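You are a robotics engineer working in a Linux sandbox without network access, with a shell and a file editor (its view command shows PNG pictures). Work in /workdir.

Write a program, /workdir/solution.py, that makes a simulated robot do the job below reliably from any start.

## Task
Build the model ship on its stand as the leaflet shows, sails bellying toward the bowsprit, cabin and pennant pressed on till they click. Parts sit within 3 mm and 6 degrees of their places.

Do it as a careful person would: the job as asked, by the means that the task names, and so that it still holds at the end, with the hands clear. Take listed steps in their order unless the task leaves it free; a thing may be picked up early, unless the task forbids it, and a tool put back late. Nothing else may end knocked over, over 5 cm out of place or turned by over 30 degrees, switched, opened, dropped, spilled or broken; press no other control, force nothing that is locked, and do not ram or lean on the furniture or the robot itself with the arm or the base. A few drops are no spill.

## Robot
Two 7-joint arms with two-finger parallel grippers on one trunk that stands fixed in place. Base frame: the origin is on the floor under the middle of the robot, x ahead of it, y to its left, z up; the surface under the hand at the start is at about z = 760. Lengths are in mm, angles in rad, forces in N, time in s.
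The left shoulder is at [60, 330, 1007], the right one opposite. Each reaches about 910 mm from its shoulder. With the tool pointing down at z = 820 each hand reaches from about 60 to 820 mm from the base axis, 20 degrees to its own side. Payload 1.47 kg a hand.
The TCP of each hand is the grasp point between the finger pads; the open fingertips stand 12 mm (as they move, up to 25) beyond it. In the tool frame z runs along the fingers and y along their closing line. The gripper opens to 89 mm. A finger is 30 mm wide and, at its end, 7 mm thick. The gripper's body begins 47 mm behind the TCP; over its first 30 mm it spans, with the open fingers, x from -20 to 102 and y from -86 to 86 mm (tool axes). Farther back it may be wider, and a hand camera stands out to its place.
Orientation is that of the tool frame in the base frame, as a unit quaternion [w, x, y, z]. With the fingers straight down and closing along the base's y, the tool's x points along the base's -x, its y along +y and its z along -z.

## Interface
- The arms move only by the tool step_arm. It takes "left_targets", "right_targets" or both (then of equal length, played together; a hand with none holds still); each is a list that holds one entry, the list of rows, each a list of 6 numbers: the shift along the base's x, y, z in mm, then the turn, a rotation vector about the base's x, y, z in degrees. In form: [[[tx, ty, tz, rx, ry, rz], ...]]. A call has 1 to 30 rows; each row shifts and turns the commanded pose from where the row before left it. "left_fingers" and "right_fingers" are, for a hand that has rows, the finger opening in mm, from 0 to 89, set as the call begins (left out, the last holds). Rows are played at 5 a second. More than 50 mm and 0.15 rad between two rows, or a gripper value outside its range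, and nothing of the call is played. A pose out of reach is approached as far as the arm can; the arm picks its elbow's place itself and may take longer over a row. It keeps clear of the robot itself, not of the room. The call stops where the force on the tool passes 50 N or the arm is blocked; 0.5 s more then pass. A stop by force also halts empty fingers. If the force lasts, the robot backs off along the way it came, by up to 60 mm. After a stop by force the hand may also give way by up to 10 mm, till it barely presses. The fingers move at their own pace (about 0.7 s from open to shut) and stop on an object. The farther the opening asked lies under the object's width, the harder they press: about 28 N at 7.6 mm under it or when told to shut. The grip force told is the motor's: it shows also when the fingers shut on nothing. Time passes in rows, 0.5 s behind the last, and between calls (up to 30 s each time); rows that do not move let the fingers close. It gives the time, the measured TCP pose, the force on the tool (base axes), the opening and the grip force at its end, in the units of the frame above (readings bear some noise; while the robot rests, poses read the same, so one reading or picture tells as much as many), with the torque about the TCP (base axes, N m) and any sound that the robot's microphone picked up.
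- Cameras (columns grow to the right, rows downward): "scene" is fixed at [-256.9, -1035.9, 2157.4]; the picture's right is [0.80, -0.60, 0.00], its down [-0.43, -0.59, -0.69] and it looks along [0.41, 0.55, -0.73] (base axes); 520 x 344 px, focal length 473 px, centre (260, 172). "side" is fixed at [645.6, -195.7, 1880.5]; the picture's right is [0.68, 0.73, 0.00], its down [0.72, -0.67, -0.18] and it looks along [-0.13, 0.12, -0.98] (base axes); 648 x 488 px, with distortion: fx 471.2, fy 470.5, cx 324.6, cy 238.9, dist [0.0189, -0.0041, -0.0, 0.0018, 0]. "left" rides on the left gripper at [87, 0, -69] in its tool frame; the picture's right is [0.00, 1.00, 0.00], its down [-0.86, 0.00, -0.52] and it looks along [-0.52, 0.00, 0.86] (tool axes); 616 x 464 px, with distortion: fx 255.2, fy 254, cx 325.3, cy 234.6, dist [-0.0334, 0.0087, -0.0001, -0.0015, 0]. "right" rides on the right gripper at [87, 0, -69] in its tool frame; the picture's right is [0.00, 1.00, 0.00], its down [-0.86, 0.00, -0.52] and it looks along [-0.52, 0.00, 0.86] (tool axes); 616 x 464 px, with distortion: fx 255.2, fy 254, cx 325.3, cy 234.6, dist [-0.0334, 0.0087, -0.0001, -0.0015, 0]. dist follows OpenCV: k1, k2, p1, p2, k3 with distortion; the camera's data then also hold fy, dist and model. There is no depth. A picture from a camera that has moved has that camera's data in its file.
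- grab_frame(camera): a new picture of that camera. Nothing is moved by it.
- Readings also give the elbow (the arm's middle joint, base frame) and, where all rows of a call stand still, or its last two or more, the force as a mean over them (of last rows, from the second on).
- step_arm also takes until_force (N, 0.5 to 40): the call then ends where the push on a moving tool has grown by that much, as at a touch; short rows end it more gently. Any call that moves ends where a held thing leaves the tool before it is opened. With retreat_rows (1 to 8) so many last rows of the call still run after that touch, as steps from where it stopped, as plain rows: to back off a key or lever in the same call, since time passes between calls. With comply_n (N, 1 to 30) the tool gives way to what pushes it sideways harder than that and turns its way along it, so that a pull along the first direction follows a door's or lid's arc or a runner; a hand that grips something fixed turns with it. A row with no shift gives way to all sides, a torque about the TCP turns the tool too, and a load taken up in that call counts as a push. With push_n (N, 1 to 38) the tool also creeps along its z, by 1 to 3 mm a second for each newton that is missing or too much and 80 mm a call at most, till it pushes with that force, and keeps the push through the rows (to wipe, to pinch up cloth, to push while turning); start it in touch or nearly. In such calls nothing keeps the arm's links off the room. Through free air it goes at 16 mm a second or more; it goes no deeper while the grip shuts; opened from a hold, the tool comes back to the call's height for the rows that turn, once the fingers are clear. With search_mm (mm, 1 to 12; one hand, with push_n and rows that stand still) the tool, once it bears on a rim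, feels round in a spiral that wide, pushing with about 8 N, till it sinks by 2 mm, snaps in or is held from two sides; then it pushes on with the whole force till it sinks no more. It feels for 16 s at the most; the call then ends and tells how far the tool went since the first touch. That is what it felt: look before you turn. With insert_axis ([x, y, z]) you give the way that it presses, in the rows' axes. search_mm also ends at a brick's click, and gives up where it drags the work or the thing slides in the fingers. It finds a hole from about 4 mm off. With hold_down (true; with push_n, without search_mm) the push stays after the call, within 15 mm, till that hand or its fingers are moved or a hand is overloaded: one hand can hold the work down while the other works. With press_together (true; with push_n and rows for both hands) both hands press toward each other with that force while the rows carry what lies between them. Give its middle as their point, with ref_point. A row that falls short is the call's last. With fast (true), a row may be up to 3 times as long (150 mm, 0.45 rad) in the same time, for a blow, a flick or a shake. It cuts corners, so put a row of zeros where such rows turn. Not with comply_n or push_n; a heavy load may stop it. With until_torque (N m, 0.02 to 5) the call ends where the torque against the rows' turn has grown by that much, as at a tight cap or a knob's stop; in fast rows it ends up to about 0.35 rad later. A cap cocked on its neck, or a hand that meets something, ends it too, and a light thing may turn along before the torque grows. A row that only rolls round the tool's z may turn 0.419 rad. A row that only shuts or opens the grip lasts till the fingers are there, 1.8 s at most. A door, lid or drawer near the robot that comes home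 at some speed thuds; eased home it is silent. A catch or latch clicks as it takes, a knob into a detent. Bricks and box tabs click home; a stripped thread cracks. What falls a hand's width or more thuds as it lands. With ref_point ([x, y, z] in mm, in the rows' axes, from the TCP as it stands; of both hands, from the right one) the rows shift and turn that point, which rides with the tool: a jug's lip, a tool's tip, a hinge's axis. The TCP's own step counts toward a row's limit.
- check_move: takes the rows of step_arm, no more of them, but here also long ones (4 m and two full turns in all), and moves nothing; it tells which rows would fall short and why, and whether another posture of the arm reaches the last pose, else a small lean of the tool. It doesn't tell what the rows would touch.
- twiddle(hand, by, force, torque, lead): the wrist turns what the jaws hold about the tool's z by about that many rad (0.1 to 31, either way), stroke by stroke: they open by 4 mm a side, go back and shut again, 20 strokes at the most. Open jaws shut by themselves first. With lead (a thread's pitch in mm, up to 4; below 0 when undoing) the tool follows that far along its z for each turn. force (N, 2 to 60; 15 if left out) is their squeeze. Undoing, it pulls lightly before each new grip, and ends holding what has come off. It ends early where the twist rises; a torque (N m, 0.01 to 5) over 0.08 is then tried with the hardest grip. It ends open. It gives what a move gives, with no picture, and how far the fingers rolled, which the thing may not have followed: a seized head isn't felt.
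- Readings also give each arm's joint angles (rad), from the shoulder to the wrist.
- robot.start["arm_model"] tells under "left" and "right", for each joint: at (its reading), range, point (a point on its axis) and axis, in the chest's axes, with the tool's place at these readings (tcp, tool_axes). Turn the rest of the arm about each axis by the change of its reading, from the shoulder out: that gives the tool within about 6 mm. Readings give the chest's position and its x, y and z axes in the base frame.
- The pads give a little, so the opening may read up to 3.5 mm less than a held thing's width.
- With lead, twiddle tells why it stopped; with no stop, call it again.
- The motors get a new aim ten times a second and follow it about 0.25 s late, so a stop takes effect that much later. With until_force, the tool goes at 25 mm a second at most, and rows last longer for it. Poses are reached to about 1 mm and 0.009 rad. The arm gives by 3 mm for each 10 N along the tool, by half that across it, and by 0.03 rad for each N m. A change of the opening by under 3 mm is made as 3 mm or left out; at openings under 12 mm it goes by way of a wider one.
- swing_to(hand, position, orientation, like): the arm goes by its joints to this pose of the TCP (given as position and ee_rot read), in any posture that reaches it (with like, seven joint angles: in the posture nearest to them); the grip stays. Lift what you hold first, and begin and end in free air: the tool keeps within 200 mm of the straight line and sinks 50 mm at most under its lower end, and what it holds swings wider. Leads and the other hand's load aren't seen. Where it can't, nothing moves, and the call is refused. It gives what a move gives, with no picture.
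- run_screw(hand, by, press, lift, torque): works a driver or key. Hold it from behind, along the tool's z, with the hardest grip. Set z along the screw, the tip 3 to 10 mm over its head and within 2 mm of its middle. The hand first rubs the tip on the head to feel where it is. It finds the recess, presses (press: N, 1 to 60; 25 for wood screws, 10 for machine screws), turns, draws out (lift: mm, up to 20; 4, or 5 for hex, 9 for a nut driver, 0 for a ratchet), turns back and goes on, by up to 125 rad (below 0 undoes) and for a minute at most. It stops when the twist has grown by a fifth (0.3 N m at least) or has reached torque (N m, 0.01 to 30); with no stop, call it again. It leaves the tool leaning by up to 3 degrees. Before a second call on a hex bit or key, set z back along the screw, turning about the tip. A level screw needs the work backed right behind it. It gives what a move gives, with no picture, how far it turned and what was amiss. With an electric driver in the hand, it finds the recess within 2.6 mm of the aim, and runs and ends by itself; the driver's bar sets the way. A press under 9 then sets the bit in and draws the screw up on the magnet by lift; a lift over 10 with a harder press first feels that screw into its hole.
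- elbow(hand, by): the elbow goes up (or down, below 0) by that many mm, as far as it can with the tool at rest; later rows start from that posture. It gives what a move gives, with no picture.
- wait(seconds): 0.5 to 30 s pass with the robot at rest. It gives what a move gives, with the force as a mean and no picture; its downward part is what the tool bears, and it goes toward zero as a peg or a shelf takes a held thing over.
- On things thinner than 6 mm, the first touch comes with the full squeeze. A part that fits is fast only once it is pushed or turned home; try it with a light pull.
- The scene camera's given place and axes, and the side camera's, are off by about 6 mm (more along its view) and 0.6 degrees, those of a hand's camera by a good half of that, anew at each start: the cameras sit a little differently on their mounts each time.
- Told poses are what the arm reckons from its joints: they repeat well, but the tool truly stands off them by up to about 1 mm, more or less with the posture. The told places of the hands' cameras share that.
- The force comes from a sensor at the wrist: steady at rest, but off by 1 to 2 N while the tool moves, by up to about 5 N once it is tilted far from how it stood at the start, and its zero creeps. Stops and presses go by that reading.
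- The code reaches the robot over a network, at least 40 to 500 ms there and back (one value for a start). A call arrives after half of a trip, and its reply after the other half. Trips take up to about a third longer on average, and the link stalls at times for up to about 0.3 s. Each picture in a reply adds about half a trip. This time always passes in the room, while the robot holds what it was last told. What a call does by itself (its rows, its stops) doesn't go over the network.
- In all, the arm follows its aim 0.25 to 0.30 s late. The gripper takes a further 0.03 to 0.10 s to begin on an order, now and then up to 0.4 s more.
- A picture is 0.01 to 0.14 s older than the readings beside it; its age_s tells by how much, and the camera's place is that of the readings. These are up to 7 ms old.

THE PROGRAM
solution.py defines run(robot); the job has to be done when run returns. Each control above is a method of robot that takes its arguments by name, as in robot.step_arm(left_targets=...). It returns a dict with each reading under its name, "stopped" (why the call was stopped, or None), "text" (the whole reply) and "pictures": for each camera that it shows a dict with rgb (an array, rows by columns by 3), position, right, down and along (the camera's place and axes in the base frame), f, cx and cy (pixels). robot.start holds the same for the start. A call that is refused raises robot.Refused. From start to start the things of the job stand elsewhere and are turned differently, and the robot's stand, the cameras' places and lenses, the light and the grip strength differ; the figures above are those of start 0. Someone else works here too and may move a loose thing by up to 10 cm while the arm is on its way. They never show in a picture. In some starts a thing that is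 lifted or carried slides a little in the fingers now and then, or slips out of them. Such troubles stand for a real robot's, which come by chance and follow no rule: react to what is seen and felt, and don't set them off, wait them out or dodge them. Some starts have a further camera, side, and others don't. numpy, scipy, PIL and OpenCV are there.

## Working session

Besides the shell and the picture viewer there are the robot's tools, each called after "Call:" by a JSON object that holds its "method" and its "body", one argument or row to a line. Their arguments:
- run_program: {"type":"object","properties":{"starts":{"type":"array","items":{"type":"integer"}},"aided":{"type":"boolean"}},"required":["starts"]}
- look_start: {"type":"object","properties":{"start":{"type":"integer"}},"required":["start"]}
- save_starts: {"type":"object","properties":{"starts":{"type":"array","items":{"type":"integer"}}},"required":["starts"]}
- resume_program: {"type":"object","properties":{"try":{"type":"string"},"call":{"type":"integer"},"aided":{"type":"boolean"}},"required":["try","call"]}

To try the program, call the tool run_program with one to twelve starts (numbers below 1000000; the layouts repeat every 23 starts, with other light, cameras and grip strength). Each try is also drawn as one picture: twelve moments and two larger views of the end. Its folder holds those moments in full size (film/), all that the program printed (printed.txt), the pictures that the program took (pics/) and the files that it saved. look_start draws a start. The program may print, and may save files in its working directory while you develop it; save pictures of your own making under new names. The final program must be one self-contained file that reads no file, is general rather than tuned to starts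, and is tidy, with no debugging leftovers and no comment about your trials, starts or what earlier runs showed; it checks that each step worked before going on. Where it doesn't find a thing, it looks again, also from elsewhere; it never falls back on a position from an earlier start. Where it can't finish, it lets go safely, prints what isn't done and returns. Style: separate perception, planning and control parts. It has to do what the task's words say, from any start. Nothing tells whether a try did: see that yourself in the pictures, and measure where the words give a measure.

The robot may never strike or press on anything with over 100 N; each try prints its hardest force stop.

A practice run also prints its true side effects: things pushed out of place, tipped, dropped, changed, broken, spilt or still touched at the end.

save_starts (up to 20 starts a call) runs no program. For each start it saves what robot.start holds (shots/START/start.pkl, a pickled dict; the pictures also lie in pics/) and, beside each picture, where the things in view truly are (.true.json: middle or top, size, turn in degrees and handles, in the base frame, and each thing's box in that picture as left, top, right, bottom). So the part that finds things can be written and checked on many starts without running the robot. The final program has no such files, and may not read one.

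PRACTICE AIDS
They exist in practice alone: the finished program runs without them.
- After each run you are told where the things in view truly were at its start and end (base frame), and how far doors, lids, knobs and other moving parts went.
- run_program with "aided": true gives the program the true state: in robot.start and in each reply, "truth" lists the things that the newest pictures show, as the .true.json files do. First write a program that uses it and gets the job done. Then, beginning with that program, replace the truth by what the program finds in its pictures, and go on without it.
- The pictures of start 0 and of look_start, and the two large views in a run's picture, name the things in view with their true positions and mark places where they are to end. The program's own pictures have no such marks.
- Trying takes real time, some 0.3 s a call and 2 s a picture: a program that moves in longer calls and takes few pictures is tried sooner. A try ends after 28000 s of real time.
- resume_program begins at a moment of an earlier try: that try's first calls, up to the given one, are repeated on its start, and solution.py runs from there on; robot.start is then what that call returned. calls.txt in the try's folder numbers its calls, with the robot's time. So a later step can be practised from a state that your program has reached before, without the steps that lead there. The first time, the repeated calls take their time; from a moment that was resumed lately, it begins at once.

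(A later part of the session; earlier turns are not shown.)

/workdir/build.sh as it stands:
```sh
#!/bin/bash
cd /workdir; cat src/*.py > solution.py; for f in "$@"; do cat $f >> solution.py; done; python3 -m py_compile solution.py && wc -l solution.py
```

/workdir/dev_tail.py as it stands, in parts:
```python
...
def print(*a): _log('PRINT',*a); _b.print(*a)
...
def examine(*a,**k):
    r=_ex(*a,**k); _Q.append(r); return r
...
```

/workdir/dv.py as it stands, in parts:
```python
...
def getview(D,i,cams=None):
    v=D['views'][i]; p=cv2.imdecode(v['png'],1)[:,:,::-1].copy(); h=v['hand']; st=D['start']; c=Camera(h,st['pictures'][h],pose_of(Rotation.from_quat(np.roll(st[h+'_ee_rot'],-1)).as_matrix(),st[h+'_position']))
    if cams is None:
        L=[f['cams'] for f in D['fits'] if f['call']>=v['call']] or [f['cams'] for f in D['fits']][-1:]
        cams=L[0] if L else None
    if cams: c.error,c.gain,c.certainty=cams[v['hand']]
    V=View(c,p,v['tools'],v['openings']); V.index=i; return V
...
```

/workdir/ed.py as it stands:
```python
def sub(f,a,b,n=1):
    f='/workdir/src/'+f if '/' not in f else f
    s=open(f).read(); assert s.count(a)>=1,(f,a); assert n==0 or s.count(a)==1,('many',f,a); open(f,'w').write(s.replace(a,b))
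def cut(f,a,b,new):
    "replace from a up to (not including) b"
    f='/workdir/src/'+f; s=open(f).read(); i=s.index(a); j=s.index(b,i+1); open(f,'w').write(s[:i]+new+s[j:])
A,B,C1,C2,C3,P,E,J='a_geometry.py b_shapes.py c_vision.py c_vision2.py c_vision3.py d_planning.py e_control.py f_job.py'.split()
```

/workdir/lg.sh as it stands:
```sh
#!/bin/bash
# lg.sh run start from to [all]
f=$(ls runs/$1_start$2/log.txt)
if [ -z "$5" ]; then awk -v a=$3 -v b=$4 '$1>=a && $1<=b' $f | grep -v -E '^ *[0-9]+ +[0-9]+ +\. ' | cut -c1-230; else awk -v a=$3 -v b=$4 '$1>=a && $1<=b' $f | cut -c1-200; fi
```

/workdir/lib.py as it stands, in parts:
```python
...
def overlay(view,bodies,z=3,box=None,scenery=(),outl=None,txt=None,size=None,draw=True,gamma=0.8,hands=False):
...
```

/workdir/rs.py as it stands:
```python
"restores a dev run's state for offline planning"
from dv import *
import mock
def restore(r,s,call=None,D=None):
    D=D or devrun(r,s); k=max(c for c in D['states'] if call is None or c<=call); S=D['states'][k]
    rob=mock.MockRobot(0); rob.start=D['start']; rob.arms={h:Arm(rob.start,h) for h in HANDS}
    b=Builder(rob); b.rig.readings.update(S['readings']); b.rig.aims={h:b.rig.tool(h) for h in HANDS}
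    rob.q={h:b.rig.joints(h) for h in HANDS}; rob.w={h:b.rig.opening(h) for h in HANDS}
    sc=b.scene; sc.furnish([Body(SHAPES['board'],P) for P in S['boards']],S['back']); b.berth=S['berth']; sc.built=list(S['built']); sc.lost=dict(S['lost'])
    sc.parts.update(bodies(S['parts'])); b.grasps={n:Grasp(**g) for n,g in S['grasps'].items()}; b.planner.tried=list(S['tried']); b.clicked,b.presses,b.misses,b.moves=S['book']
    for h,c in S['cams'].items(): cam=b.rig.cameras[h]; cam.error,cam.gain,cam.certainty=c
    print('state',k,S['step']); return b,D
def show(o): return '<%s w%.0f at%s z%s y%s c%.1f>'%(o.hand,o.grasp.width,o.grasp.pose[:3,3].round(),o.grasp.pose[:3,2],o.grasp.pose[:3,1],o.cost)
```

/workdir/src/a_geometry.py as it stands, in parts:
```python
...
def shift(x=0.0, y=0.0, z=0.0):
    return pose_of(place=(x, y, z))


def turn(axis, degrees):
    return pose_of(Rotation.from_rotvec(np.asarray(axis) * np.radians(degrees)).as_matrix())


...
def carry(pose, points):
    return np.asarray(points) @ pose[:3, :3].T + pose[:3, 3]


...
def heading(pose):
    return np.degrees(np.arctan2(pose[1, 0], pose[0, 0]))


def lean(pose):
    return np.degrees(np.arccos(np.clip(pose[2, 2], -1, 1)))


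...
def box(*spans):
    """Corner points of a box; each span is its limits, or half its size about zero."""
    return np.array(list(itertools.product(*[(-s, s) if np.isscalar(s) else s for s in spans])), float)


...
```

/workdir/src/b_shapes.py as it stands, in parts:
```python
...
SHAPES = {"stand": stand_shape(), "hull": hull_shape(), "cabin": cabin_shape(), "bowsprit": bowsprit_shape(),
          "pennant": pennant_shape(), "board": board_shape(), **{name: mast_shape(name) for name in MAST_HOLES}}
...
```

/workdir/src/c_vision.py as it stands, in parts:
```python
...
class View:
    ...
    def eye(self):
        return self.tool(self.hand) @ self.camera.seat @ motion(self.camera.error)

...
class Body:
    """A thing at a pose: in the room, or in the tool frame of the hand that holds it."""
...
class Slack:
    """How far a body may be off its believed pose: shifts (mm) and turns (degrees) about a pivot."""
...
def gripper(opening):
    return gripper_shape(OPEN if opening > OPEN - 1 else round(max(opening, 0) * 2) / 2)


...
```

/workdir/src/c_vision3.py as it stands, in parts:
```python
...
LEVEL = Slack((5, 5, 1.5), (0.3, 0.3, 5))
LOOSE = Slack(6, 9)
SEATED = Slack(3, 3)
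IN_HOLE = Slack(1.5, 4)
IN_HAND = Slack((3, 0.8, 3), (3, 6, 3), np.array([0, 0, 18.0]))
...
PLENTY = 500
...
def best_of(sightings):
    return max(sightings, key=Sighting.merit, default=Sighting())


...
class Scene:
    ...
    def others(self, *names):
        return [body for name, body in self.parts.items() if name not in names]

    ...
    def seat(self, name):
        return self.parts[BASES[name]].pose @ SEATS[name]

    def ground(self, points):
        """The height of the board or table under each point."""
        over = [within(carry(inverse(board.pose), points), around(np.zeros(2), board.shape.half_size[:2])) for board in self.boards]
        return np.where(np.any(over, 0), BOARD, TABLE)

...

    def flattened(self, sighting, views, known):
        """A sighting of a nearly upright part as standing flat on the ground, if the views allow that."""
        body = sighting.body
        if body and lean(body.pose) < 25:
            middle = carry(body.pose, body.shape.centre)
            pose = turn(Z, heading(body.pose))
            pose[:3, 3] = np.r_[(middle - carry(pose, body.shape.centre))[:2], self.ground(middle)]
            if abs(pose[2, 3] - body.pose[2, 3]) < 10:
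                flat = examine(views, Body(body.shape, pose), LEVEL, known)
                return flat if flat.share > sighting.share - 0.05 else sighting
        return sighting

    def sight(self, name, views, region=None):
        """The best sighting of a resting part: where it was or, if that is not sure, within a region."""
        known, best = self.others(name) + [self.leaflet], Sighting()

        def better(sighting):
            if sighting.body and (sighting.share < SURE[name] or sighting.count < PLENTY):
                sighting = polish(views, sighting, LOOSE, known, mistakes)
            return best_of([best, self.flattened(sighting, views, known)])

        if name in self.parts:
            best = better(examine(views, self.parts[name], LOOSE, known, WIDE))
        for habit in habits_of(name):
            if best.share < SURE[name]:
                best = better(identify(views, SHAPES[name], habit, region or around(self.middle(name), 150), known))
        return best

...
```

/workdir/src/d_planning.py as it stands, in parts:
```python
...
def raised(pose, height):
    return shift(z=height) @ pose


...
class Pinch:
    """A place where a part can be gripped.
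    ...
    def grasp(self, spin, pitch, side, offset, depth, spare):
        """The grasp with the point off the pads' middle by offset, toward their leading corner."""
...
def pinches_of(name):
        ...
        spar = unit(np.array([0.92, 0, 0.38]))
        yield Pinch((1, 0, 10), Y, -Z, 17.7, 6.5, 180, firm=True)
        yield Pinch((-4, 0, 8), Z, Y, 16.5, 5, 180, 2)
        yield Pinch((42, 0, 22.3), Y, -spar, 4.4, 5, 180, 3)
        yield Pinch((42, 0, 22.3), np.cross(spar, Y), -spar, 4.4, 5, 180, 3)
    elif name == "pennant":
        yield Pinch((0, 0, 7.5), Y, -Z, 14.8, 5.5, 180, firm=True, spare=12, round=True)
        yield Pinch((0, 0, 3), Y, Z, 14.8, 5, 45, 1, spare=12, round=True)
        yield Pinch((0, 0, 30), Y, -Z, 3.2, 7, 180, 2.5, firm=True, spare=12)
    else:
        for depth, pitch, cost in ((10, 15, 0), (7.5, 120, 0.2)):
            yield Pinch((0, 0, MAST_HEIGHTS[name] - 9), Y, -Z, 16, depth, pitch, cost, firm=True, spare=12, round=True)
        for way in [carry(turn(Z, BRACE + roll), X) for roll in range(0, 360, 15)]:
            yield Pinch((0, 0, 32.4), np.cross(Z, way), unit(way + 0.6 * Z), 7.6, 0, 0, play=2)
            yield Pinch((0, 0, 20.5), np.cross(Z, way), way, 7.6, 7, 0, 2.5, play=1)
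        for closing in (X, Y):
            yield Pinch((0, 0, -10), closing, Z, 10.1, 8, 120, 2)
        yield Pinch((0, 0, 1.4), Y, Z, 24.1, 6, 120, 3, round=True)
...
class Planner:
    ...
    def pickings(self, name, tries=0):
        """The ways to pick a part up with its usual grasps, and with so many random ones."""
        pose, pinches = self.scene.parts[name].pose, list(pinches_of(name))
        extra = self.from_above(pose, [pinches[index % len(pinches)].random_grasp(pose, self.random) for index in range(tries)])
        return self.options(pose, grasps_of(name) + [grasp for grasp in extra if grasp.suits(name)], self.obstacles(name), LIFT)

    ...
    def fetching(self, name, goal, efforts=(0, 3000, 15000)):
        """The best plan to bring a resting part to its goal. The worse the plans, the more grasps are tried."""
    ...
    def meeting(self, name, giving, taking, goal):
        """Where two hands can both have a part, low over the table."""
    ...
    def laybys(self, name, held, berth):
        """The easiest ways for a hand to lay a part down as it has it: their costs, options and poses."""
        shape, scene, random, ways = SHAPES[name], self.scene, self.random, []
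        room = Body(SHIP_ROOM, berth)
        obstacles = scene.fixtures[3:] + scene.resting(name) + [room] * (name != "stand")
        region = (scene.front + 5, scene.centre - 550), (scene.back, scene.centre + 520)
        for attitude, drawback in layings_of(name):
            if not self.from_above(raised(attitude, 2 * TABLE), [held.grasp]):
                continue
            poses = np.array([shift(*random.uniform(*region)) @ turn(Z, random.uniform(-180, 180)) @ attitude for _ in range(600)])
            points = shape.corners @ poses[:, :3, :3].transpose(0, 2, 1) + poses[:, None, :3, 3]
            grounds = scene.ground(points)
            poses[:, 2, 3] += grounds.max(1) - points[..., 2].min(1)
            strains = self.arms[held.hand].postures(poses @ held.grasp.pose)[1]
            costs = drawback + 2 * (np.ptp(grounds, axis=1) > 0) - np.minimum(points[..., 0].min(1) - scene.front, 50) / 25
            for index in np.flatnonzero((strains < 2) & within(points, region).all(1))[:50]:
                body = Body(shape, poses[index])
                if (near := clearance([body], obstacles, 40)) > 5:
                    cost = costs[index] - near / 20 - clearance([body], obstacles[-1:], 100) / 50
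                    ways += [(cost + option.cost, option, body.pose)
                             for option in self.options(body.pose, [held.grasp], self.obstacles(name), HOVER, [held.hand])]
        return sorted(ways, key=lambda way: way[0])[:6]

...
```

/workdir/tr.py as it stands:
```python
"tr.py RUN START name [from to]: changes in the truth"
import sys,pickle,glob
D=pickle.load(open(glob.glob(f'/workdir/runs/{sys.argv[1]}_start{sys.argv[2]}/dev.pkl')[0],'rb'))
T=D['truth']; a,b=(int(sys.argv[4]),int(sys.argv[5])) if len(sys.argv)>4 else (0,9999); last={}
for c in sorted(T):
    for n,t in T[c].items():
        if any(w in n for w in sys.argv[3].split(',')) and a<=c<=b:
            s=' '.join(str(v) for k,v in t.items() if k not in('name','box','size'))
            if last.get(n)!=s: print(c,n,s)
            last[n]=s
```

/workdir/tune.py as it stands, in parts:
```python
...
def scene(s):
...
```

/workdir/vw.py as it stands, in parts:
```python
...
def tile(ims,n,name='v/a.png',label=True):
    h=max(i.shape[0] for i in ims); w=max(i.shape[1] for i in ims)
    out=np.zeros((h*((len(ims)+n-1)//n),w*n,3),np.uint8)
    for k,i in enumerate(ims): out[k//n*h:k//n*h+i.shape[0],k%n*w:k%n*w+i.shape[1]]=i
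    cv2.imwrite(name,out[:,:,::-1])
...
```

```bash
cd /workdir && export OMP_NUM_THREADS=1 OPENBLAS_NUM_THREADS=1; cat > e9.py <<'E'
from ed import *
sub(P,'''        yield Pinch((0, 0, 30), Y, -Z, 3.2, 7, 180, 2.5, firm=True, spare=12)
''','''        for depth, cost in ((7, 2.5), (2, 3)):
            yield Pinch((0, 0, 30), Y, -Z, 3.2, depth, 180, cost, firm=True, spare=12)
''')
sub(P,'''            poses = np.array([shift(*random.uniform(*region)) @ turn(Z, random.uniform(-180, 180)) @ attitude for _ in range(600)])
''','''            tips = carry(attitude @ held.grasp.pose, gripper(held.grasp.opening).corners)[:, 2].min()
            drop = np.clip(carry(attitude, shape.corners)[:, 2].min() - tips + 1.5, 0, 6)
            poses = np.array([shift(*random.uniform(*region)) @ turn(Z, random.uniform(-180, 180)) @ attitude for _ in range(600)])
''')
sub(P,"grounds.max(1) - points[..., 2].min(1)\n","grounds.max(1) - points[..., 2].min(1) + drop\n")
sub(P,"costs = drawback + 2 * (np.ptp(grounds, axis=1) > 0)","costs = drawback + drop / 2 + 4 * (np.ptp(grounds, axis=1) > 0)")
cut(C3,"    def flattened(","    def sight(",'''    def grounded(self, sighting, views, known):
        """A sighting as of a part that rests on the ground, and flat if it is nearly upright, if the views allow that."""
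        body = sighting.body
        if not body:
            return sighting
        upright, middle = lean(body.pose) < 25, carry(body.pose, body.shape.centre)
        level = turn(Z, heading(body.pose))
        level[:3, 3] = np.r_[(middle - carry(level, body.shape.centre))[:2], self.ground(middle)]
        corners = carry(body.pose, body.shape.corners)
        resting = shift(z=self.ground(corners).min() - corners[:, 2].min()) @ body.pose
        for pose, slack, reach in [(level, LEVEL, 10)] * upright + [(resting, LYING, 4.5)]:
            if abs(pose[2, 3] - body.pose[2, 3]) < reach:
                rival = examine(views, Body(body.shape, pose), slack, known)
                if rival.share > sighting.share - 0.05:
                    return rival
        return sighting

''')
sub(C3,"self.flattened(","self.grounded(")
sub(C3,"LOOSE = Slack(6, 9)\n","LOOSE = Slack(6, 9)\nLYING = Slack((5, 5, 0.2), (1, 1, 5))\n")
E
python3 e9.py; grep -n -B2 -A75 '^class Slack' src/c_vision.py; grep -n -A8 'def lean\|def heading\|def close' src/a_geometry.py
```

```text
205-
206-@dataclass
207:class Slack:
208-    """How far a body may be off its believed pose: shifts (mm) and turns (degrees) about a pivot."""
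209-    shifts: tuple
210-    turns: tuple
211-    pivot: np.ndarray = None
212-
213-    def weights(self):
214-        return 1 / np.r_[np.broadcast_to(self.shifts, 3), np.radians(np.broadcast_to(self.turns, 3))] ** 2
215-
216-
217-ARM_STRAY = Slack(0.5, 0.06)
218-CAMERA_STRAY = Slack(3, 0.35)
219-
220-
221-def gripper(opening):
222-    return gripper_shape(OPEN if opening > OPEN - 1 else round(max(opening, 0) * 2) / 2)
223-
224-
225-def hands_in(view):
226-    return [Body(gripper(view.openings[hand]), np.eye(4), hand) for hand in HANDS]
227-
228-
229-def fit(views, movable, scenery=(), spans=(9, 6, 4, 3, 2), calibrate=False):
230-    """Moves bodies till their outlines lie on the borders in the views.
231-
232-    movable maps each body to its slack. The arm's stray in each view is found along with them,
233-    and with calibrate the cameras' seats too. Gives the outlines as they end.
234-    """
235-    bodies = list(movable)
236-    cameras = list({view.hand: view.camera for view in views}.values()) if calibrate else []
237-    slot = {id(item): slice(6 * i, 6 * i + 6) for i, item in enumerate(bodies + list(views) + cameras)}
238-    size = 6 * len(slot)
239-    pivots = {body: carry(body.pose, body.shape.centre) if slack.pivot is None else slack.pivot
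240-              for body, slack in movable.items()}
241-    slacks = [*movable.values()] + [ARM_STRAY] * len(views) + [CAMERA_STRAY] * len(cameras)
242-    prior, moved = np.diag(np.ravel([slack.weights() for slack in slacks])), np.zeros(size)
243-    for camera in cameras:
244-        moved[slot[id(camera)]] = camera.error
245-    for view in views:
246-        view.stray = np.zeros(6)
247-    for span in spans:
248-        outlines = []
249-        for view in views:
250-            present = bodies + list(scenery) + hands_in(view)
251-            measured = bodies + [body for body in present[-2:] if calibrate and body.hand == view.hand]
252-            outlines += [Outline(view, body, [other for other in present if other is not body]) for body in measured]
253-        for outline in outlines:
254-            outline.match(span)
255-        for _ in range(3):
256-            system, goal = prior.copy(), -prior @ moved
257-            for outline in outlines:
258-                view, body = outline.view, outline.body
259-                miss, points, pull = outline.misses()
260-                rows = np.zeros((len(miss), size))
261-                room = inverse(view.eye())
262-                if body in movable:
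263-                    frame = room @ view.tool(body.hand) if body.hand else room
264-                    rows[:, slot[id(body)]] = leverage(points, pull, frame, pivots[body] + moved[slot[id(body)]][:3])
265-                if body.hand != view.hand:
266-                    rows[:, slot[id(view)]] = -leverage(points, pull, room @ view.tool(view.hand))
267-                if calibrate:
268-                    rows[:, slot[id(view.camera)]] = -leverage(points, pull, np.eye(4))
269-                weight = outline.trust * body.shape.exact[outline.pieces] / (1 + (miss / (0.3 * span)) ** 2) ** 2 / (0.35 * span) ** 2
270-                if body not in movable:
271-                    weight /= len(views)
272-                system += rows.T @ (rows * weight[:, None])
273-                goal += rows.T @ (miss * weight)
274-            step = np.linalg.solve(system, goal)
275-            for body in bodies:
276-                body.pose = motion(step[slot[id(body)]], pivots[body] + moved[slot[id(body)]][:3]) @ body.pose
277-            for view in views:
278-                view.stray = view.stray + step[slot[id(view)]]
279-            for camera in cameras:
280-                camera.error = camera.error + step[slot[id(camera)]]
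281-            moved += step
282-    return outlines
67:def close(one, other, distance, degrees):
68-    return bool(np.less(gap_between(one, other), (distance, degrees)).all())
69-
70-
71-def blend(start, end, share):
72-    return motion(step_between(start, end) * share, start[:3, 3]) @ start
73-
74-
75:def heading(pose):
76-    return np.degrees(np.arctan2(pose[1, 0], pose[0, 0]))
77-
78-
79:def lean(pose):
80-    return np.degrees(np.arccos(np.clip(pose[2, 2], -1, 1)))
81-
82-
83-def unit(vectors):
84-    return vectors / np.maximum(np.linalg.norm(vectors, axis=-1, keepdims=True), 1e-9)
85-
86-
87-def box(*spans):
```

```bash
cd /workdir && export OMP_NUM_THREADS=1 OPENBLAS_NUM_THREADS=1; cat > e9.py <<'E'
from ed import *
sub(P,'''        for depth, cost in ((7, 2.5), (2, 3)):
            yield Pinch((0, 0, 30), Y, -Z, 3.2, depth, 180, cost, firm=True, spare=12)
''','''        for depth, pitch, cost in ((7, 180, 2.5), (2, 45, 3)):
            yield Pinch((0, 0, 30), Y, -Z, 3.2, depth, pitch, cost, firm=True, spare=12)
''')
sub(C3,"[(resting, LYING, 4.5)]:","[(resting, LYING, 4.5)] * (sighting.count < PLENTY):")
E
python3 e9.py; sed -i 's/cam.error,cam.gain,cam.certainty=c/cam.error,cam.gain=c[:2]/' rs.py; cat dv.py | head -40; cat > t42.py <<'E'
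from rs import *
b,D=restore('018',4,568); sc=b.scene; pl=b.planner
for k in (0,1,4,5):
    F=D['fits'][k]; views=[getview(D,i,F) for i in F['views']]
    sc.parts['pennant']=Body(SHAPES['pennant'],F['before']['pennant'][0])
    s=sc.sight('pennant',views); sc.parts['pennant']=s.body; P=s.body.pose
    print(k,s.share,s.count,P[:3,3].round(1),P[:3,2].round(2),P[:3,0].round(2),'was',F['after']['pennant'][0][:3,3].round(1), 'centre',carry(P,s.body.shape.centre).round(1))
    t=time.time(); plan=pl.fetching('pennant',sc.seat('pennant')); print('  plan',plan.cost,'%.0fs'%(time.time()-t),plan.picking and show(plan.picking),plan.meeting and show(plan.meeting.taking))
    ps=pl.pickings('pennant',15000); print(len(ps))
    if ps:
        t=time.time(); w=pl.laybys('pennant',ps[0],b.berth); print([ (round(x[0],1),x[2][:3,3].round()) for x in w],time.time()-t)
E
python3 t42.py 2>&1 | cut -c1-260
```

```text
"viewing dev runs"
from lib import *
import glob
def devrun(r,s=None):
    f=glob.glob(f'/workdir/runs/{r}_start{"*" if s is None else s}/dev.pkl')[0]; return pickle.load(open(f,'rb'))
def getview(D,i,cams=None):
    v=D['views'][i]; p=cv2.imdecode(v['png'],1)[:,:,::-1].copy(); h=v['hand']; st=D['start']; c=Camera(h,st['pictures'][h],pose_of(Rotation.from_quat(np.roll(st[h+'_ee_rot'],-1)).as_matrix(),st[h+'_position']))
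    if cams is None:
        L=[f['cams'] for f in D['fits'] if f['call']>=v['call']] or [f['cams'] for f in D['fits']][-1:]
        cams=L[0] if L else None
    if cams: c.error,c.gain,c.certainty=cams[v['hand']]
    V=View(c,p,v['tools'],v['openings']); V.index=i; return V
def bodies(d): return {n:Body(SHAPES[n],P,h) for n,(P,h) in d.items()}
def fitpics(D,k,names=None,size=(400,330),which=None):
    F=D['fits'][k]; B=bodies({**F['before'],**F['after']}); names=names or [n for n in (F['built'] if F['kind']=='locate_ship' else F['names']) if n in B]; ims=[]
    for j,(i,st) in enumerate(zip(F['views'],F['strays'])):
        if which is not None and j not in which and j-len(F['views']) not in which: continue
        v=getview(D,i,F['cams']); v.stray=st
        ims.append(overlay(v,[B[n] for n in names],size=size,scenery=[b for n,b in B.items() if n not in names],txt='f%d v%d'%(k,i)))
    return ims
def raw(D,i,box=None,z=1):
    im=cv2.imdecode(D['views'][i]['png'],1)[::-1,::-1,::-1]
    if box: im=im[box[1]:box[3],box[0]:box[2]]
    im=cv2.resize(np.ascontiguousarray(im),None,fx=z,fy=z,interpolation=cv2.INTER_CUBIC); im=(255*(im/255.)**0.8).astype(np.uint8); cv2.putText(im,'v%d'%i,(4,18),0,0.55,(0,255,255),2); return im
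state 568 put_on
Traceback (most recent call last):
  File "/workdir/t42.py", line 4, in <module>
    F=D['fits'][k]; views=[getview(D,i,F) for i in F['views']]
                           ~~~~~~~^^^^^^^
  File "/workdir/dv.py", line 11, in getview
    if cams: c.error,c.gain,c.certainty=cams[v['hand']]
                                        ~~~~^^^^^^^^^^^
KeyError: 'left'
```

```bash
cd /workdir && export OMP_NUM_THREADS=1 OPENBLAS_NUM_THREADS=1; sed -i "s/getview(D,i,F)/getview(D,i,F['cams'])/" t42.py; python3 t42.py 2>&1 | cut -c1-260
```

```text
state 568 put_on
Traceback (most recent call last):
  File "/workdir/t42.py", line 6, in <module>
    s=sc.sight('pennant',views); sc.parts['pennant']=s.body; P=s.body.pose
  File "/workdir/src/c_vision3.py", line 280, in sight
    best = better(examine(views, self.parts[name], LOOSE, known, WIDE))
  File "/workdir/src/c_vision3.py", line 277, in better
    return best_of([best, self.grounded(sighting, views, known)])
                          ~~~~~~~~~~~~~^^^^^^^^^^^^^^^^^^^^^^^^
  File "/workdir/src/c_vision3.py", line 263, in grounded
    for pose, slack, reach in [(level, LEVEL, 10)] * upright + [(resting, LYING, 4.5)] * (sighting.count < PLENTY):
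                              ~~~~~~~~~~~~~~~~~~~~~^~~~~~~~~
TypeError: can't multiply sequence by non-int of type 'numpy.bool'
```

```bash
cd /workdir && export OMP_NUM_THREADS=1 OPENBLAS_NUM_THREADS=1; cat > e9.py <<'E'
from ed import *
cut(C3,"    def grounded(","    def sight(",'''    def grounded(self, sighting, views, known):
        """A sighting as of a part that rests on the ground, and flat if it is nearly upright, if the views allow that."""
        body, rivals = sighting.body, []
        if body and lean(body.pose) < 25:
            middle = carry(body.pose, body.shape.centre)
            pose = turn(Z, heading(body.pose))
            pose[:3, 3] = np.r_[(middle - carry(pose, body.shape.centre))[:2], self.ground(middle)]
            rivals.append((pose, LEVEL, 10))
        if body and sighting.count < PLENTY:
            corners = carry(body.pose, body.shape.corners)
            rivals.append((shift(z=self.ground(corners).min() - corners[:, 2].min()) @ body.pose, LYING, 4.5))
        for pose, slack, reach in rivals:
            if abs(pose[2, 3] - body.pose[2, 3]) < reach:
                rival = examine(views, Body(body.shape, pose), slack, known)
                if rival.share > sighting.share - 0.05:
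                    return rival
        return sighting

''')
E
python3 e9.py; python3 t42.py 2>&1 | cut -c1-260
```

```text
state 568 put_on
0 0.6476747906585968 119 [626.4 450.4 764.4] [0.13 0.99 0.01] [-0.95  0.13 -0.28] was [626.4 450.4 764.4] centre [618.2 471.4 761.4]
  plan inf 5s None None
3
[(np.float64(2.7), array([691., 439., 779.])), (np.float64(2.7), array([639., 224., 779.])), (np.float64(2.7), array([714., 212., 779.])), (np.float64(2.9), array([748., 124., 770.])), (np.float64(3.0), array([625., 274., 779.])), (np.float64(3.0), array([627.
1 0.6656091264122965 199 [626.3 449.4 767.6] [ 0.15  0.99 -0.01] [-0.95  0.14 -0.27] was [626.4 449.5 767.3] centre [618.5 470.4 764.4]
  plan 11.468041030220933 3s <left w15 at[-6. 22.  9.] z[ 0.24 -0.85 -0.47] y[-0.96 -0.27  0.  ] c4.3> <right w3 at[ 4.  0. 53.] z[-0.5   0.   -0.87] y[-0. -1. -0.] c4.1>
53
[(np.float64(3.0), array([642., 438., 781.])), (np.float64(3.1), array([596., 322., 781.])), (np.float64(3.2), array([606., 318., 781.])), (np.float64(3.2), array([706., 218., 781.])), (np.float64(3.3), array([621., 202., 781.])), (np.float64(3.3), array([627.
4 0.5372722649208719 193 [630.4 460.4 767.4] [-0.79 -0.61  0.08] [ 0.6  -0.79 -0.08] was [630.1 460.  766.9] centre [621.7 439.5 768.1]
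  plan inf 5s None None
0
5 0.6156072781711973 121 [629.9 460.1 767.2] [-0.82 -0.56  0.12] [ 0.54 -0.83 -0.15] was [630.3 460.1 765.3] centre [620.  439.7 767.9]
  plan inf 5s None None
0
```

```bash
cd /workdir && export OMP_NUM_THREADS=1 OPENBLAS_NUM_THREADS=1; cat > e9.py <<'E'
from ed import *
sub(P,'''            costs = drawback + drop / 2 + 4 * (np.ptp(grounds, axis=1) > 0)''','''            rims = np.ptp(np.hstack([scene.ground(points + offset) for offset in box(15, 15, (0,))]), axis=1) + np.ptp(grounds, axis=1)
            costs = drawback + drop / 2 + rims / 4.5''')
E
python3 e9.py; cat > t43.py <<'E'
from rs import *
b,D=restore('018',4,568); sc=b.scene; pl=b.planner
F=D['fits'][0]; views=[getview(D,i,F['cams']) for i in F['views']]
body=Body(SHAPES['pennant'],F['after']['pennant'][0]); known=sc.others('pennant')+[sc.leaflet]
c=carry(body.pose,body.shape.corners); print(sc.ground(c).min(),c[:,2].min())
s=examine(views,body,LOOSE,known); print(s.share,s.count,s.body.pose[:3,3])
out=[]
for dz in (0,2,3,4,5):
    r=examine(views,Body(body.shape,raised(body.pose,dz)),LYING,known); print(dz,r.share,r.count,r.body.pose[:3,3].round(1)); 
    if dz in (0,3): out+= [overlay(v,[r.body],size=(300,260),scenery=known) for v in views]
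print([ (v.eye()[:3,3]-body.pose[:3,3]).round() for v in views])
tile(out,3,'v/a.png')
E
grep -n 'def tile' -A6 lib.py; python3 t43.py
```

```text
state 568 put_on
760.0 756.9115192420822
0.6461538578794171 122 [625.98 450.36 764.54]
0 0.6501817028643777 122 [626.  450.4 764.4]
2 0.6223692328882892 120 [626.  450.4 766.3]
3 0.5364668601180452 119 [626.  449.6 767.2]
4 0.4281374922517319 121 [625.7 449.6 768.3]
5 0.34641205334682684 123 [626.1 452.9 769.3]
[array([  50., -117.,  282.]), array([  6., 173., 282.]), array([-191.,  -85.,  234.])]
```

```bash
cd /workdir && export OMP_NUM_THREADS=1 OPENBLAS_NUM_THREADS=1; cat > e9.py <<'E'
from ed import *
sub(C3,"rivals.append((pose, LEVEL, 10))","rivals.append((pose, LEVEL, 10, 0.05))")
sub(C3,"LYING, 4.5))","LYING, 4.5, 0.2))")
sub(C3,'''        for pose, slack, reach in rivals:''','''        for pose, slack, reach, loss in rivals:''')
sub(C3,'''                if rival.share > sighting.share - 0.05:
                    return rival
''','''                if rival.share > sighting.share - loss:
                    return best_of([rival, replace(sighting, body=rival.body)])
''')
E
python3 e9.py; python3 t42.py 2>&1 | cut -c1-260; python3 mkres.py 015 4 568
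```

```text
state 568 put_on
0 0.6476747906585968 119 [625.8 449.8 767.3] [0.13 0.99 0.01] [-0.95  0.13 -0.28] was [626.4 450.4 764.4] centre [617.5 470.7 764.4]
  plan 11.522473396618066 3s <left w15 at[-6. 22. 11.] z[ 0.24 -0.81 -0.54] y[-0.96 -0.28  0.  ] c4.1> <right w3 at[ 6.  0. 48.] z[-0.71  0.   -0.71] y[-0. -1. -0.] c4.4>
71
[(np.float64(3.4), array([635., 471., 773.])), (np.float64(3.6), array([626., 474., 773.])), (np.float64(3.8), array([621., 256., 782.])), (np.float64(4.3), array([613., 495., 773.])), (np.float64(4.4), array([685., 230., 782.])), (np.float64(4.5), array([617.
1 0.6644393835020758 200 [626.3 449.4 767.6] [ 0.15  0.99 -0.01] [-0.95  0.14 -0.27] was [626.4 449.5 767.3] centre [618.5 470.4 764.4]
  plan 10.558319305518754 3s <left w15 at[-5. 21.  9.] z[ 0.22 -0.93  0.28] y[-0.97 -0.23  0.  ] c3.9> <right w3 at[ 2.  0. 49.] z[-0.5   0.   -0.87] y[-0. -1. -0.] c3.6>
64
[(np.float64(3.4), array([646., 497., 773.])), (np.float64(3.4), array([598., 308., 782.])), (np.float64(3.7), array([741.,  92., 773.])), (np.float64(3.7), array([586., 240., 782.])), (np.float64(4.3), array([666., 200., 782.])), (np.float64(4.5), array([654.
4 0.5433885624664248 191 [630.4 460.4 767.4] [-0.79 -0.61  0.08] [ 0.6  -0.79 -0.08] was [630.1 460.  766.9] centre [621.7 439.5 768.1]
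  plan inf 5s None None
0
5 0.6601071074120644 120 [629.9 460.1 767.2] [-0.82 -0.56  0.12] [ 0.54 -0.83 -0.15] was [630.3 460.1 765.3] centre [620.  439.7 767.9]
  plan inf 5s None None
0
2623 solution.py
put_on
```

Call:
{"method": "resume_program", "body": {
  "try": "015_start4",
  "call": 568,
  "aided": true
}}

```text
start 4: the program ran to its end; ended at 1351 s after 220 calls; force stops 0; side effects: none; picture: runs/019_start4/film.png
truly, at the start (base frame, mm): ship stand middle [647.0, 5.0, 784.0], turned 80.0 degrees; ship hull middle [719.0, 296.0, 796.0], turned -89.0 degrees; short mast middle [527.0, -237.0, 772.0], turned -139.0 degrees; tall mast middle [729.0, -381.0, 782.0], turned 35.0 degrees; middle mast middle [759.0, -199.0, 782.0], turned 85.0 degrees; bowsprit middle [600.0, 174.0, 799.0], turned 120.0 degrees; stern cabin middle [649.0, 275.0, 782.0], turned 172.0 degrees; pennant cap middle [620.0, 470.0, 765.0], turned 171.0 degrees; ship parts board middle [659.0, 290.0, 771.0], turned -89.0 degrees; ship parts board middle [665.0, -305.0, 774.0], turned -90.0 degrees
truly, at the end (base frame, mm): ship stand middle [599.0, -19.0, 784.0], turned -90.0 degrees; ship hull middle [599.0, -19.0, 823.0], turned -91.0 degrees; short mast middle [596.0, 22.0, 888.0], turned -91.0 degrees; tall mast middle [595.0, -29.0, 928.0], turned -91.0 degrees; middle mast middle [594.0, -77.0, 905.0], turned -92.0 degrees; bowsprit middle [597.0, -136.0, 870.0], turned -91.0 degrees; stern cabin middle [600.0, 75.0, 853.0], turned 89.0 degrees; pennant cap middle [599.0, -31.0, 1043.0], turned -92.0 degrees
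Setback: the pennant or the ship has shifted.
The ship is built.
```

```bash
cd /workdir && ./lg.sh 019 4 0 2000 | head -70; python3 tr.py 019 4 pennant,tall | tail -32
```

```text
568     0 PUT_ON pennant
568     0  fetching pennant 5s
568     0  UNBLOCK pennant [ 599.  -19. 1023.] h-91
568     0   FIND pennant
568     0    LOOK_AT  290 3
579   969    FIT0 sight v[0,1,2]  q0 0.63 best 0.65/120 n54 pennant [-0.4 -0.2  3.2 -2.8 22.5 -1. ] 
579   969   fetching pennant 3s
579   969  fetching pennant 3s
579   969  TAKE pennant <left w15 at[-6. 20.  8.] z[ 0.3 -0.9  0.3] y[-1.  -0.3  0. ] c4.0>
591   990   FIT1 sight v[3,4,5]  q0 0.76 best 0.76/208 n28 pennant [ 0.4  0.5  0.9 -3.3  2.9 -0.9] 
598  1004   FIT2 track v[6] True q0 0.27 best 0.63/76 n9 pennant [-0.5 -0.7  0.6  2.9 -0.3 -0.6] 
598  1004  LAY_ASIDE pennant
598  1004   layby pennant 11s
598  1004   SET_DOWN pennant <left w14 at[-5. 22.  9.] z[ 0.2 -0.9  0.3] y[-1.  -0.2 -0. ] c4.0> [607. 297. 780.] h153
601  1018    FIT3 track v[7] False q0 0.64 best 0.77/74 n16 pennant [-2.3  0.1  1.7 -5.7 -1.9 -2.5] 
603  1024    RELEASE pennant
616  1038    FIT4 sight v[8,9,10]  q0 0.58 best 0.58/197 n28 pennant [-2.4  4.4  1.2 -6.  -4.2 -7.7] 
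616  1038  fetching pennant 4s
616  1038  TAKE pennant <left w15 at[-3. 20. -2.] z[ 0.2 -1.  -0.1] y[-1.  -0.2  0. ] c3.7>
628  1055   FIT5 sight v[11,12,13]  q0 0.70 best 0.70/216 n28 pennant [ 0.5  0.1 -0.7 -1.9 -9.9  1.9] 
635  1068   FIT6 track v[14] True q0 0.55 best 0.72/93 n9 pennant [-1.1 -0.7  1.2 -1.9 -0.9  0.3] 
635  1068  path left 3s
638  1079  TAKE pennant <right w3 at[ 4.  0. 46.] z[-0.3  0.  -1. ] y[-0. -1. -0.] c2.7>
639  1080   path right 3s
651  1097   FIT7 track v[15,16,17] False q0 0.37 best 0.42/154 n101 pennant [-0.1 -0.1  0.5  1.6 -0.9 -3. ] 
659  1112   FIT8 track v[18] False q0 0.37 best 0.48/51 n9 pennant [-1.3 -0.1  1.1  0.6 -0.9  0.2] 
661  1116  LINE_UP pennant <right w3 at[ 6.  0. 46.] z[-0.2 -0.  -1. ] y[ 0. -1.  0.] c2.7>
672  1127   FIT9 track v[21] False q0 0.42 best 0.53/39 n16 pennant [-1.4 -0.3  2.4  0.7  1.7  1. ] 
672  1127   FIT10 review_mast v[19,20,21]  q0 0.13 best 0.21/912 n22 tall mast [0. 0. 0. 0. 0. 0.] 6s
672  1127   FIT11 locate_ship v[19,20,21] False q0 0.76 best 0.76/131 n1 stand [0. 0. 0. 0. 0. 0.] 14s
673  1143   FIND_SHIP
673  1143    LOOK_AT  290 3
686  1162    FIT12 review_mast v[22,23,24]  q0 0.19 best 0.72/1006 n15 tall mast [-0.4 -0.1  1.   4.5 -1.7  0.3] 3s
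686  1162    FIT13 review_mast v[22,23,24]  q0 0.62 best 0.62/393 n8 middle mast [0. 0. 0. 0. 0. 0.] 
686  1162    FIT14 locate_ship v[22,23,24] True q0 0.75 best 0.75/578 n1 stand [-1.2  3.4 -1.6  0.5  0.1  0. ] 16s
697  1189   FIT15 track v[27] False q0 0.47 best 0.49/43 n9 pennant [-0.1  0.   0.3 -0.2  0.6 -0.2] 
697  1189   FIT16 locate_ship v[25,26,27] True q0 0.82 best 0.82/193 n1 stand [ 0.  -3.8  1.1 -0.3 -0.1  0.1] 2s
697  1189   FIT17 measure v[25,26,27]  q0.50/138 q0.75/840 pennant [-0.1 -0.   0.3 -0.2  0.6 -0.2] tall mast [ 0.3 -0.4  0.6 -0.  -0.2  0. ] stand [ 0.   0.  -0.2  0.   0.1 -0.2] 
700  1195   FIT18 track v[28] False q0 0.45 best 0.50/41 n9 pennant [-0.2 -0.1  0.3  0.2 -0.1  0.1] 
700  1195   FIT19 measure v[25,26,28]  q0.53/126 q0.74/825 pennant [ 0.2  0.  -0.1 -0.   0.9 -0.2] tall mast [-0.1  0.2 -0.1  0.   0.   0. ] stand [-0.1 -0.2  0.  -0.1  0.   0. ] 
700  1195  RAISED the pennant or the ship has shifted ['put_on']
700  1195 PRINT Setback: the pennant or the ship has shifted.
700  1195 RECOVER
701  1198 STRAIGHTEN tall mast
716  1220  FIT20 review_mast v[29,30,31]  q0 0.68 best 0.68/746 n8 tall mast [0. 0. 0. 0. 0. 0.] 2s
716  1220  FIT21 review_mast v[29,30,31]  q0 0.68 best 0.68/473 n8 middle mast [0. 0. 0. 0. 0. 0.] 
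716  1220  FIT22 locate_ship v[29,30,31] True q0 0.74 best 0.74/433 n1 stand [ 1.2  0.3  0.7 -0.2 -0.1  0. ] 5s
735  1254 FIT23 review_mast v[32,33,34]  q0 0.67 best 0.67/761 n8 tall mast [0. 0. 0. 0. 0. 0.] 2s
735  1254 FIT24 review_mast v[32,33,34]  q0 0.64 best 0.65/369 n8 middle mast [0. 0. 0. 0. 0. 0.] 
735  1254 FIT25 review_mast v[32,33,34]  q0 0.66 best 0.67/351 n8 short mast [0. 0. 0. 0. 0. 0.] 
735  1254 FIT26 locate_ship v[32,33,34] True q0 0.66 best 0.67/351 n8 stand [-0.2  1.3 -1.   0.4 -0.   0. ] 6s
735  1254 FIT27 measure v[32,33,34]  q0.67/759 tall mast [ 0.3 -1.4  0.9 -0.4 -0.1  0.3] stand [-0.1 -0.5  0.6 -0.3  0.  -0. ] 
735  1254 JUDGE tall mast True off seat [ 1.3  0.3  0.3  0.1 -0.1  0.3]
735  1254 PUT_ON pennant
736  1264  LINE_UP pennant <right w3 at[11.  1. 48.] z[-0.3 -0.  -1. ] y[ 0. -1.  0.] c2.7>
746  1272   FIT28 track v[37] False q0 0.51 best 0.53/40 n9 pennant [-0.1 -0.1  0.3  0.1  0.4 -0.1] 
746  1272   FIT29 locate_ship v[35,36,37] True q0 0.78 best 0.78/129 n1 stand [-0.7 -0.9 -0.9  0.1  0.  -0.1] 2s
746  1272   FIT30 measure v[35,36,37]  q0.52/126 q0.77/928 pennant [-0.4 -0.   0.7 -0.2  0.1  0.3] tall mast [-0.2 -0.   0.5  0.1  0.1  0.1] stand [ 0.1 -0.5  0.5 -0.1 -0.  -0. ] 
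749  1279   FIT31 track v[38] False q0 0.48 best 0.51/43 n9 pennant [ 0.1  0.1 -0.3  0.1 -0.   1. ] 
749  1279   FIT32 measure v[35,36,38]  q0.47/147 q0.78/948 pennant [-0.1 -0.   0.1 -0.4 -0.3 -0.3] tall mast [-0.1  0.4 -0.3  0.1  0.  -0. ] stand [-0.   0.2 -0.   0.   0.   0. ] 
749  1279  INSERT pennant
764  1303  RELEASE pennant
777  1316  FIT33 locate_ship v[39,40,41] True q0 0.73 best 0.73/129 n1 stand [ 0.4 -0.1  0.5  0.1 -0.1  0. ] 2s
777  1316  FIT34 measure v[39,40,41]  q0.41/159 q0.78/820 pennant [-0.7 -5.9  2.   0.6  0.9  1. ] tall mast [ 0.1 -0.1  0.3 -0.  -0.1  0.1] stand [ 0.   0.2 -0.4 -0.  -0.  -0. ] 
777  1316  JUDGE pennant True off seat [-1.   0.  -3.2 -0.6  0.8  0.7]
777  1316 INSPECT
777  1316  FIND_SHIP
777  1316   LOOK_AT  290 3
786  1331   FIT35 review_mast v[42,43,44]  q0 0.68 best 0.68/848 n8 tall mast [0. 0. 0. 0. 0. 0.] 
786  1331   FIT36 review_mast v[42,43,44]  q0 0.63 best 0.64/694 n8 middle mast [0. 0. 0. 0. 0. 0.] 
704 pennant cap [648.0, -490.0, 1038.0] -93.0 18 [1013.0, 1062.0]
720 tall mast [591.0, -35.0, 928.0] -91.0 5 [821.0, 1036.0]
721 tall mast [596.0, -29.0, 929.0] -91.0 0 [824.0, 1034.0]
722 tall mast [595.0, -29.0, 928.0] -91.0 0 [823.0, 1033.0]
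723 tall mast [596.0, -29.0, 928.0] -91.0 0 [823.0, 1033.0]
724 tall mast [595.0, -29.0, 928.0] -91.0 0 [823.0, 1033.0]
736 pennant cap [648.0, -489.0, 1038.0] -93.0 18 [1013.0, 1062.0]
737 pennant cap [599.0, -33.0, 1086.0] -93.0 2 [1066.0, 1107.0]
738 pennant cap [565.0, -34.0, 1087.0] -93.0 1 [1067.0, 1108.0]
739 pennant cap [565.0, -34.0, 1087.0] -93.0 2 [1066.0, 1107.0]
741 pennant cap [634.0, -34.0, 1086.0] -93.0 1 [1066.0, 1107.0]
742 pennant cap [634.0, -34.0, 1086.0] -93.0 1 [1065.0, 1106.0]
744 pennant cap [599.0, -34.0, 1086.0] -93.0 1 [1066.0, 1106.0]
745 pennant cap [599.0, -34.0, 1086.0] -93.0 2 [1065.0, 1106.0]
747 pennant cap [598.0, -37.0, 1066.0] -93.0 1 [1046.0, 1086.0]
748 pennant cap [599.0, -37.0, 1066.0] -93.0 1 [1046.0, 1086.0]
750 pennant cap [603.0, -37.0, 1063.0] -92.0 1 [1043.0, 1083.0]
751 pennant cap [603.0, -37.0, 1053.0] -92.0 1 [1033.0, 1073.0]
752 pennant cap [603.0, -37.0, 1063.0] -92.0 1 [1043.0, 1083.0]
753 pennant cap [598.0, -30.0, 1058.0] -92.0 1 [1037.0, 1078.0]
754 tall mast [595.0, -28.0, 928.0] -91.0 0 [823.0, 1033.0]
754 pennant cap [599.0, -30.0, 1044.0] -92.0 0 [1024.0, 1064.0]
755 tall mast [595.0, -29.0, 928.0] -91.0 0 [823.0, 1033.0]
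755 pennant cap [599.0, -30.0, 1044.0] -92.0 1 [1024.0, 1065.0]
756 pennant cap [599.0, -30.0, 1044.0] -92.0 1 [1024.0, 1064.0]
757 tall mast [595.0, -28.0, 928.0] -91.0 0 [823.0, 1033.0]
757 pennant cap [599.0, -30.0, 1044.0] -92.0 0 [1024.0, 1064.0]
760 tall mast [595.0, -29.0, 928.0] -91.0 0 [823.0, 1033.0]
761 tall mast [595.0, -28.0, 928.0] -91.0 0 [823.0, 1033.0]
764 pennant cap [599.0, -30.0, 1043.0] -92.0 0 [1023.0, 1063.0]
766 tall mast [595.0, -29.0, 928.0] -91.0 0 [823.0, 1033.0]
766 pennant cap [599.0, -31.0, 1043.0] -92.0 0 [1023.0, 1063.0]
```

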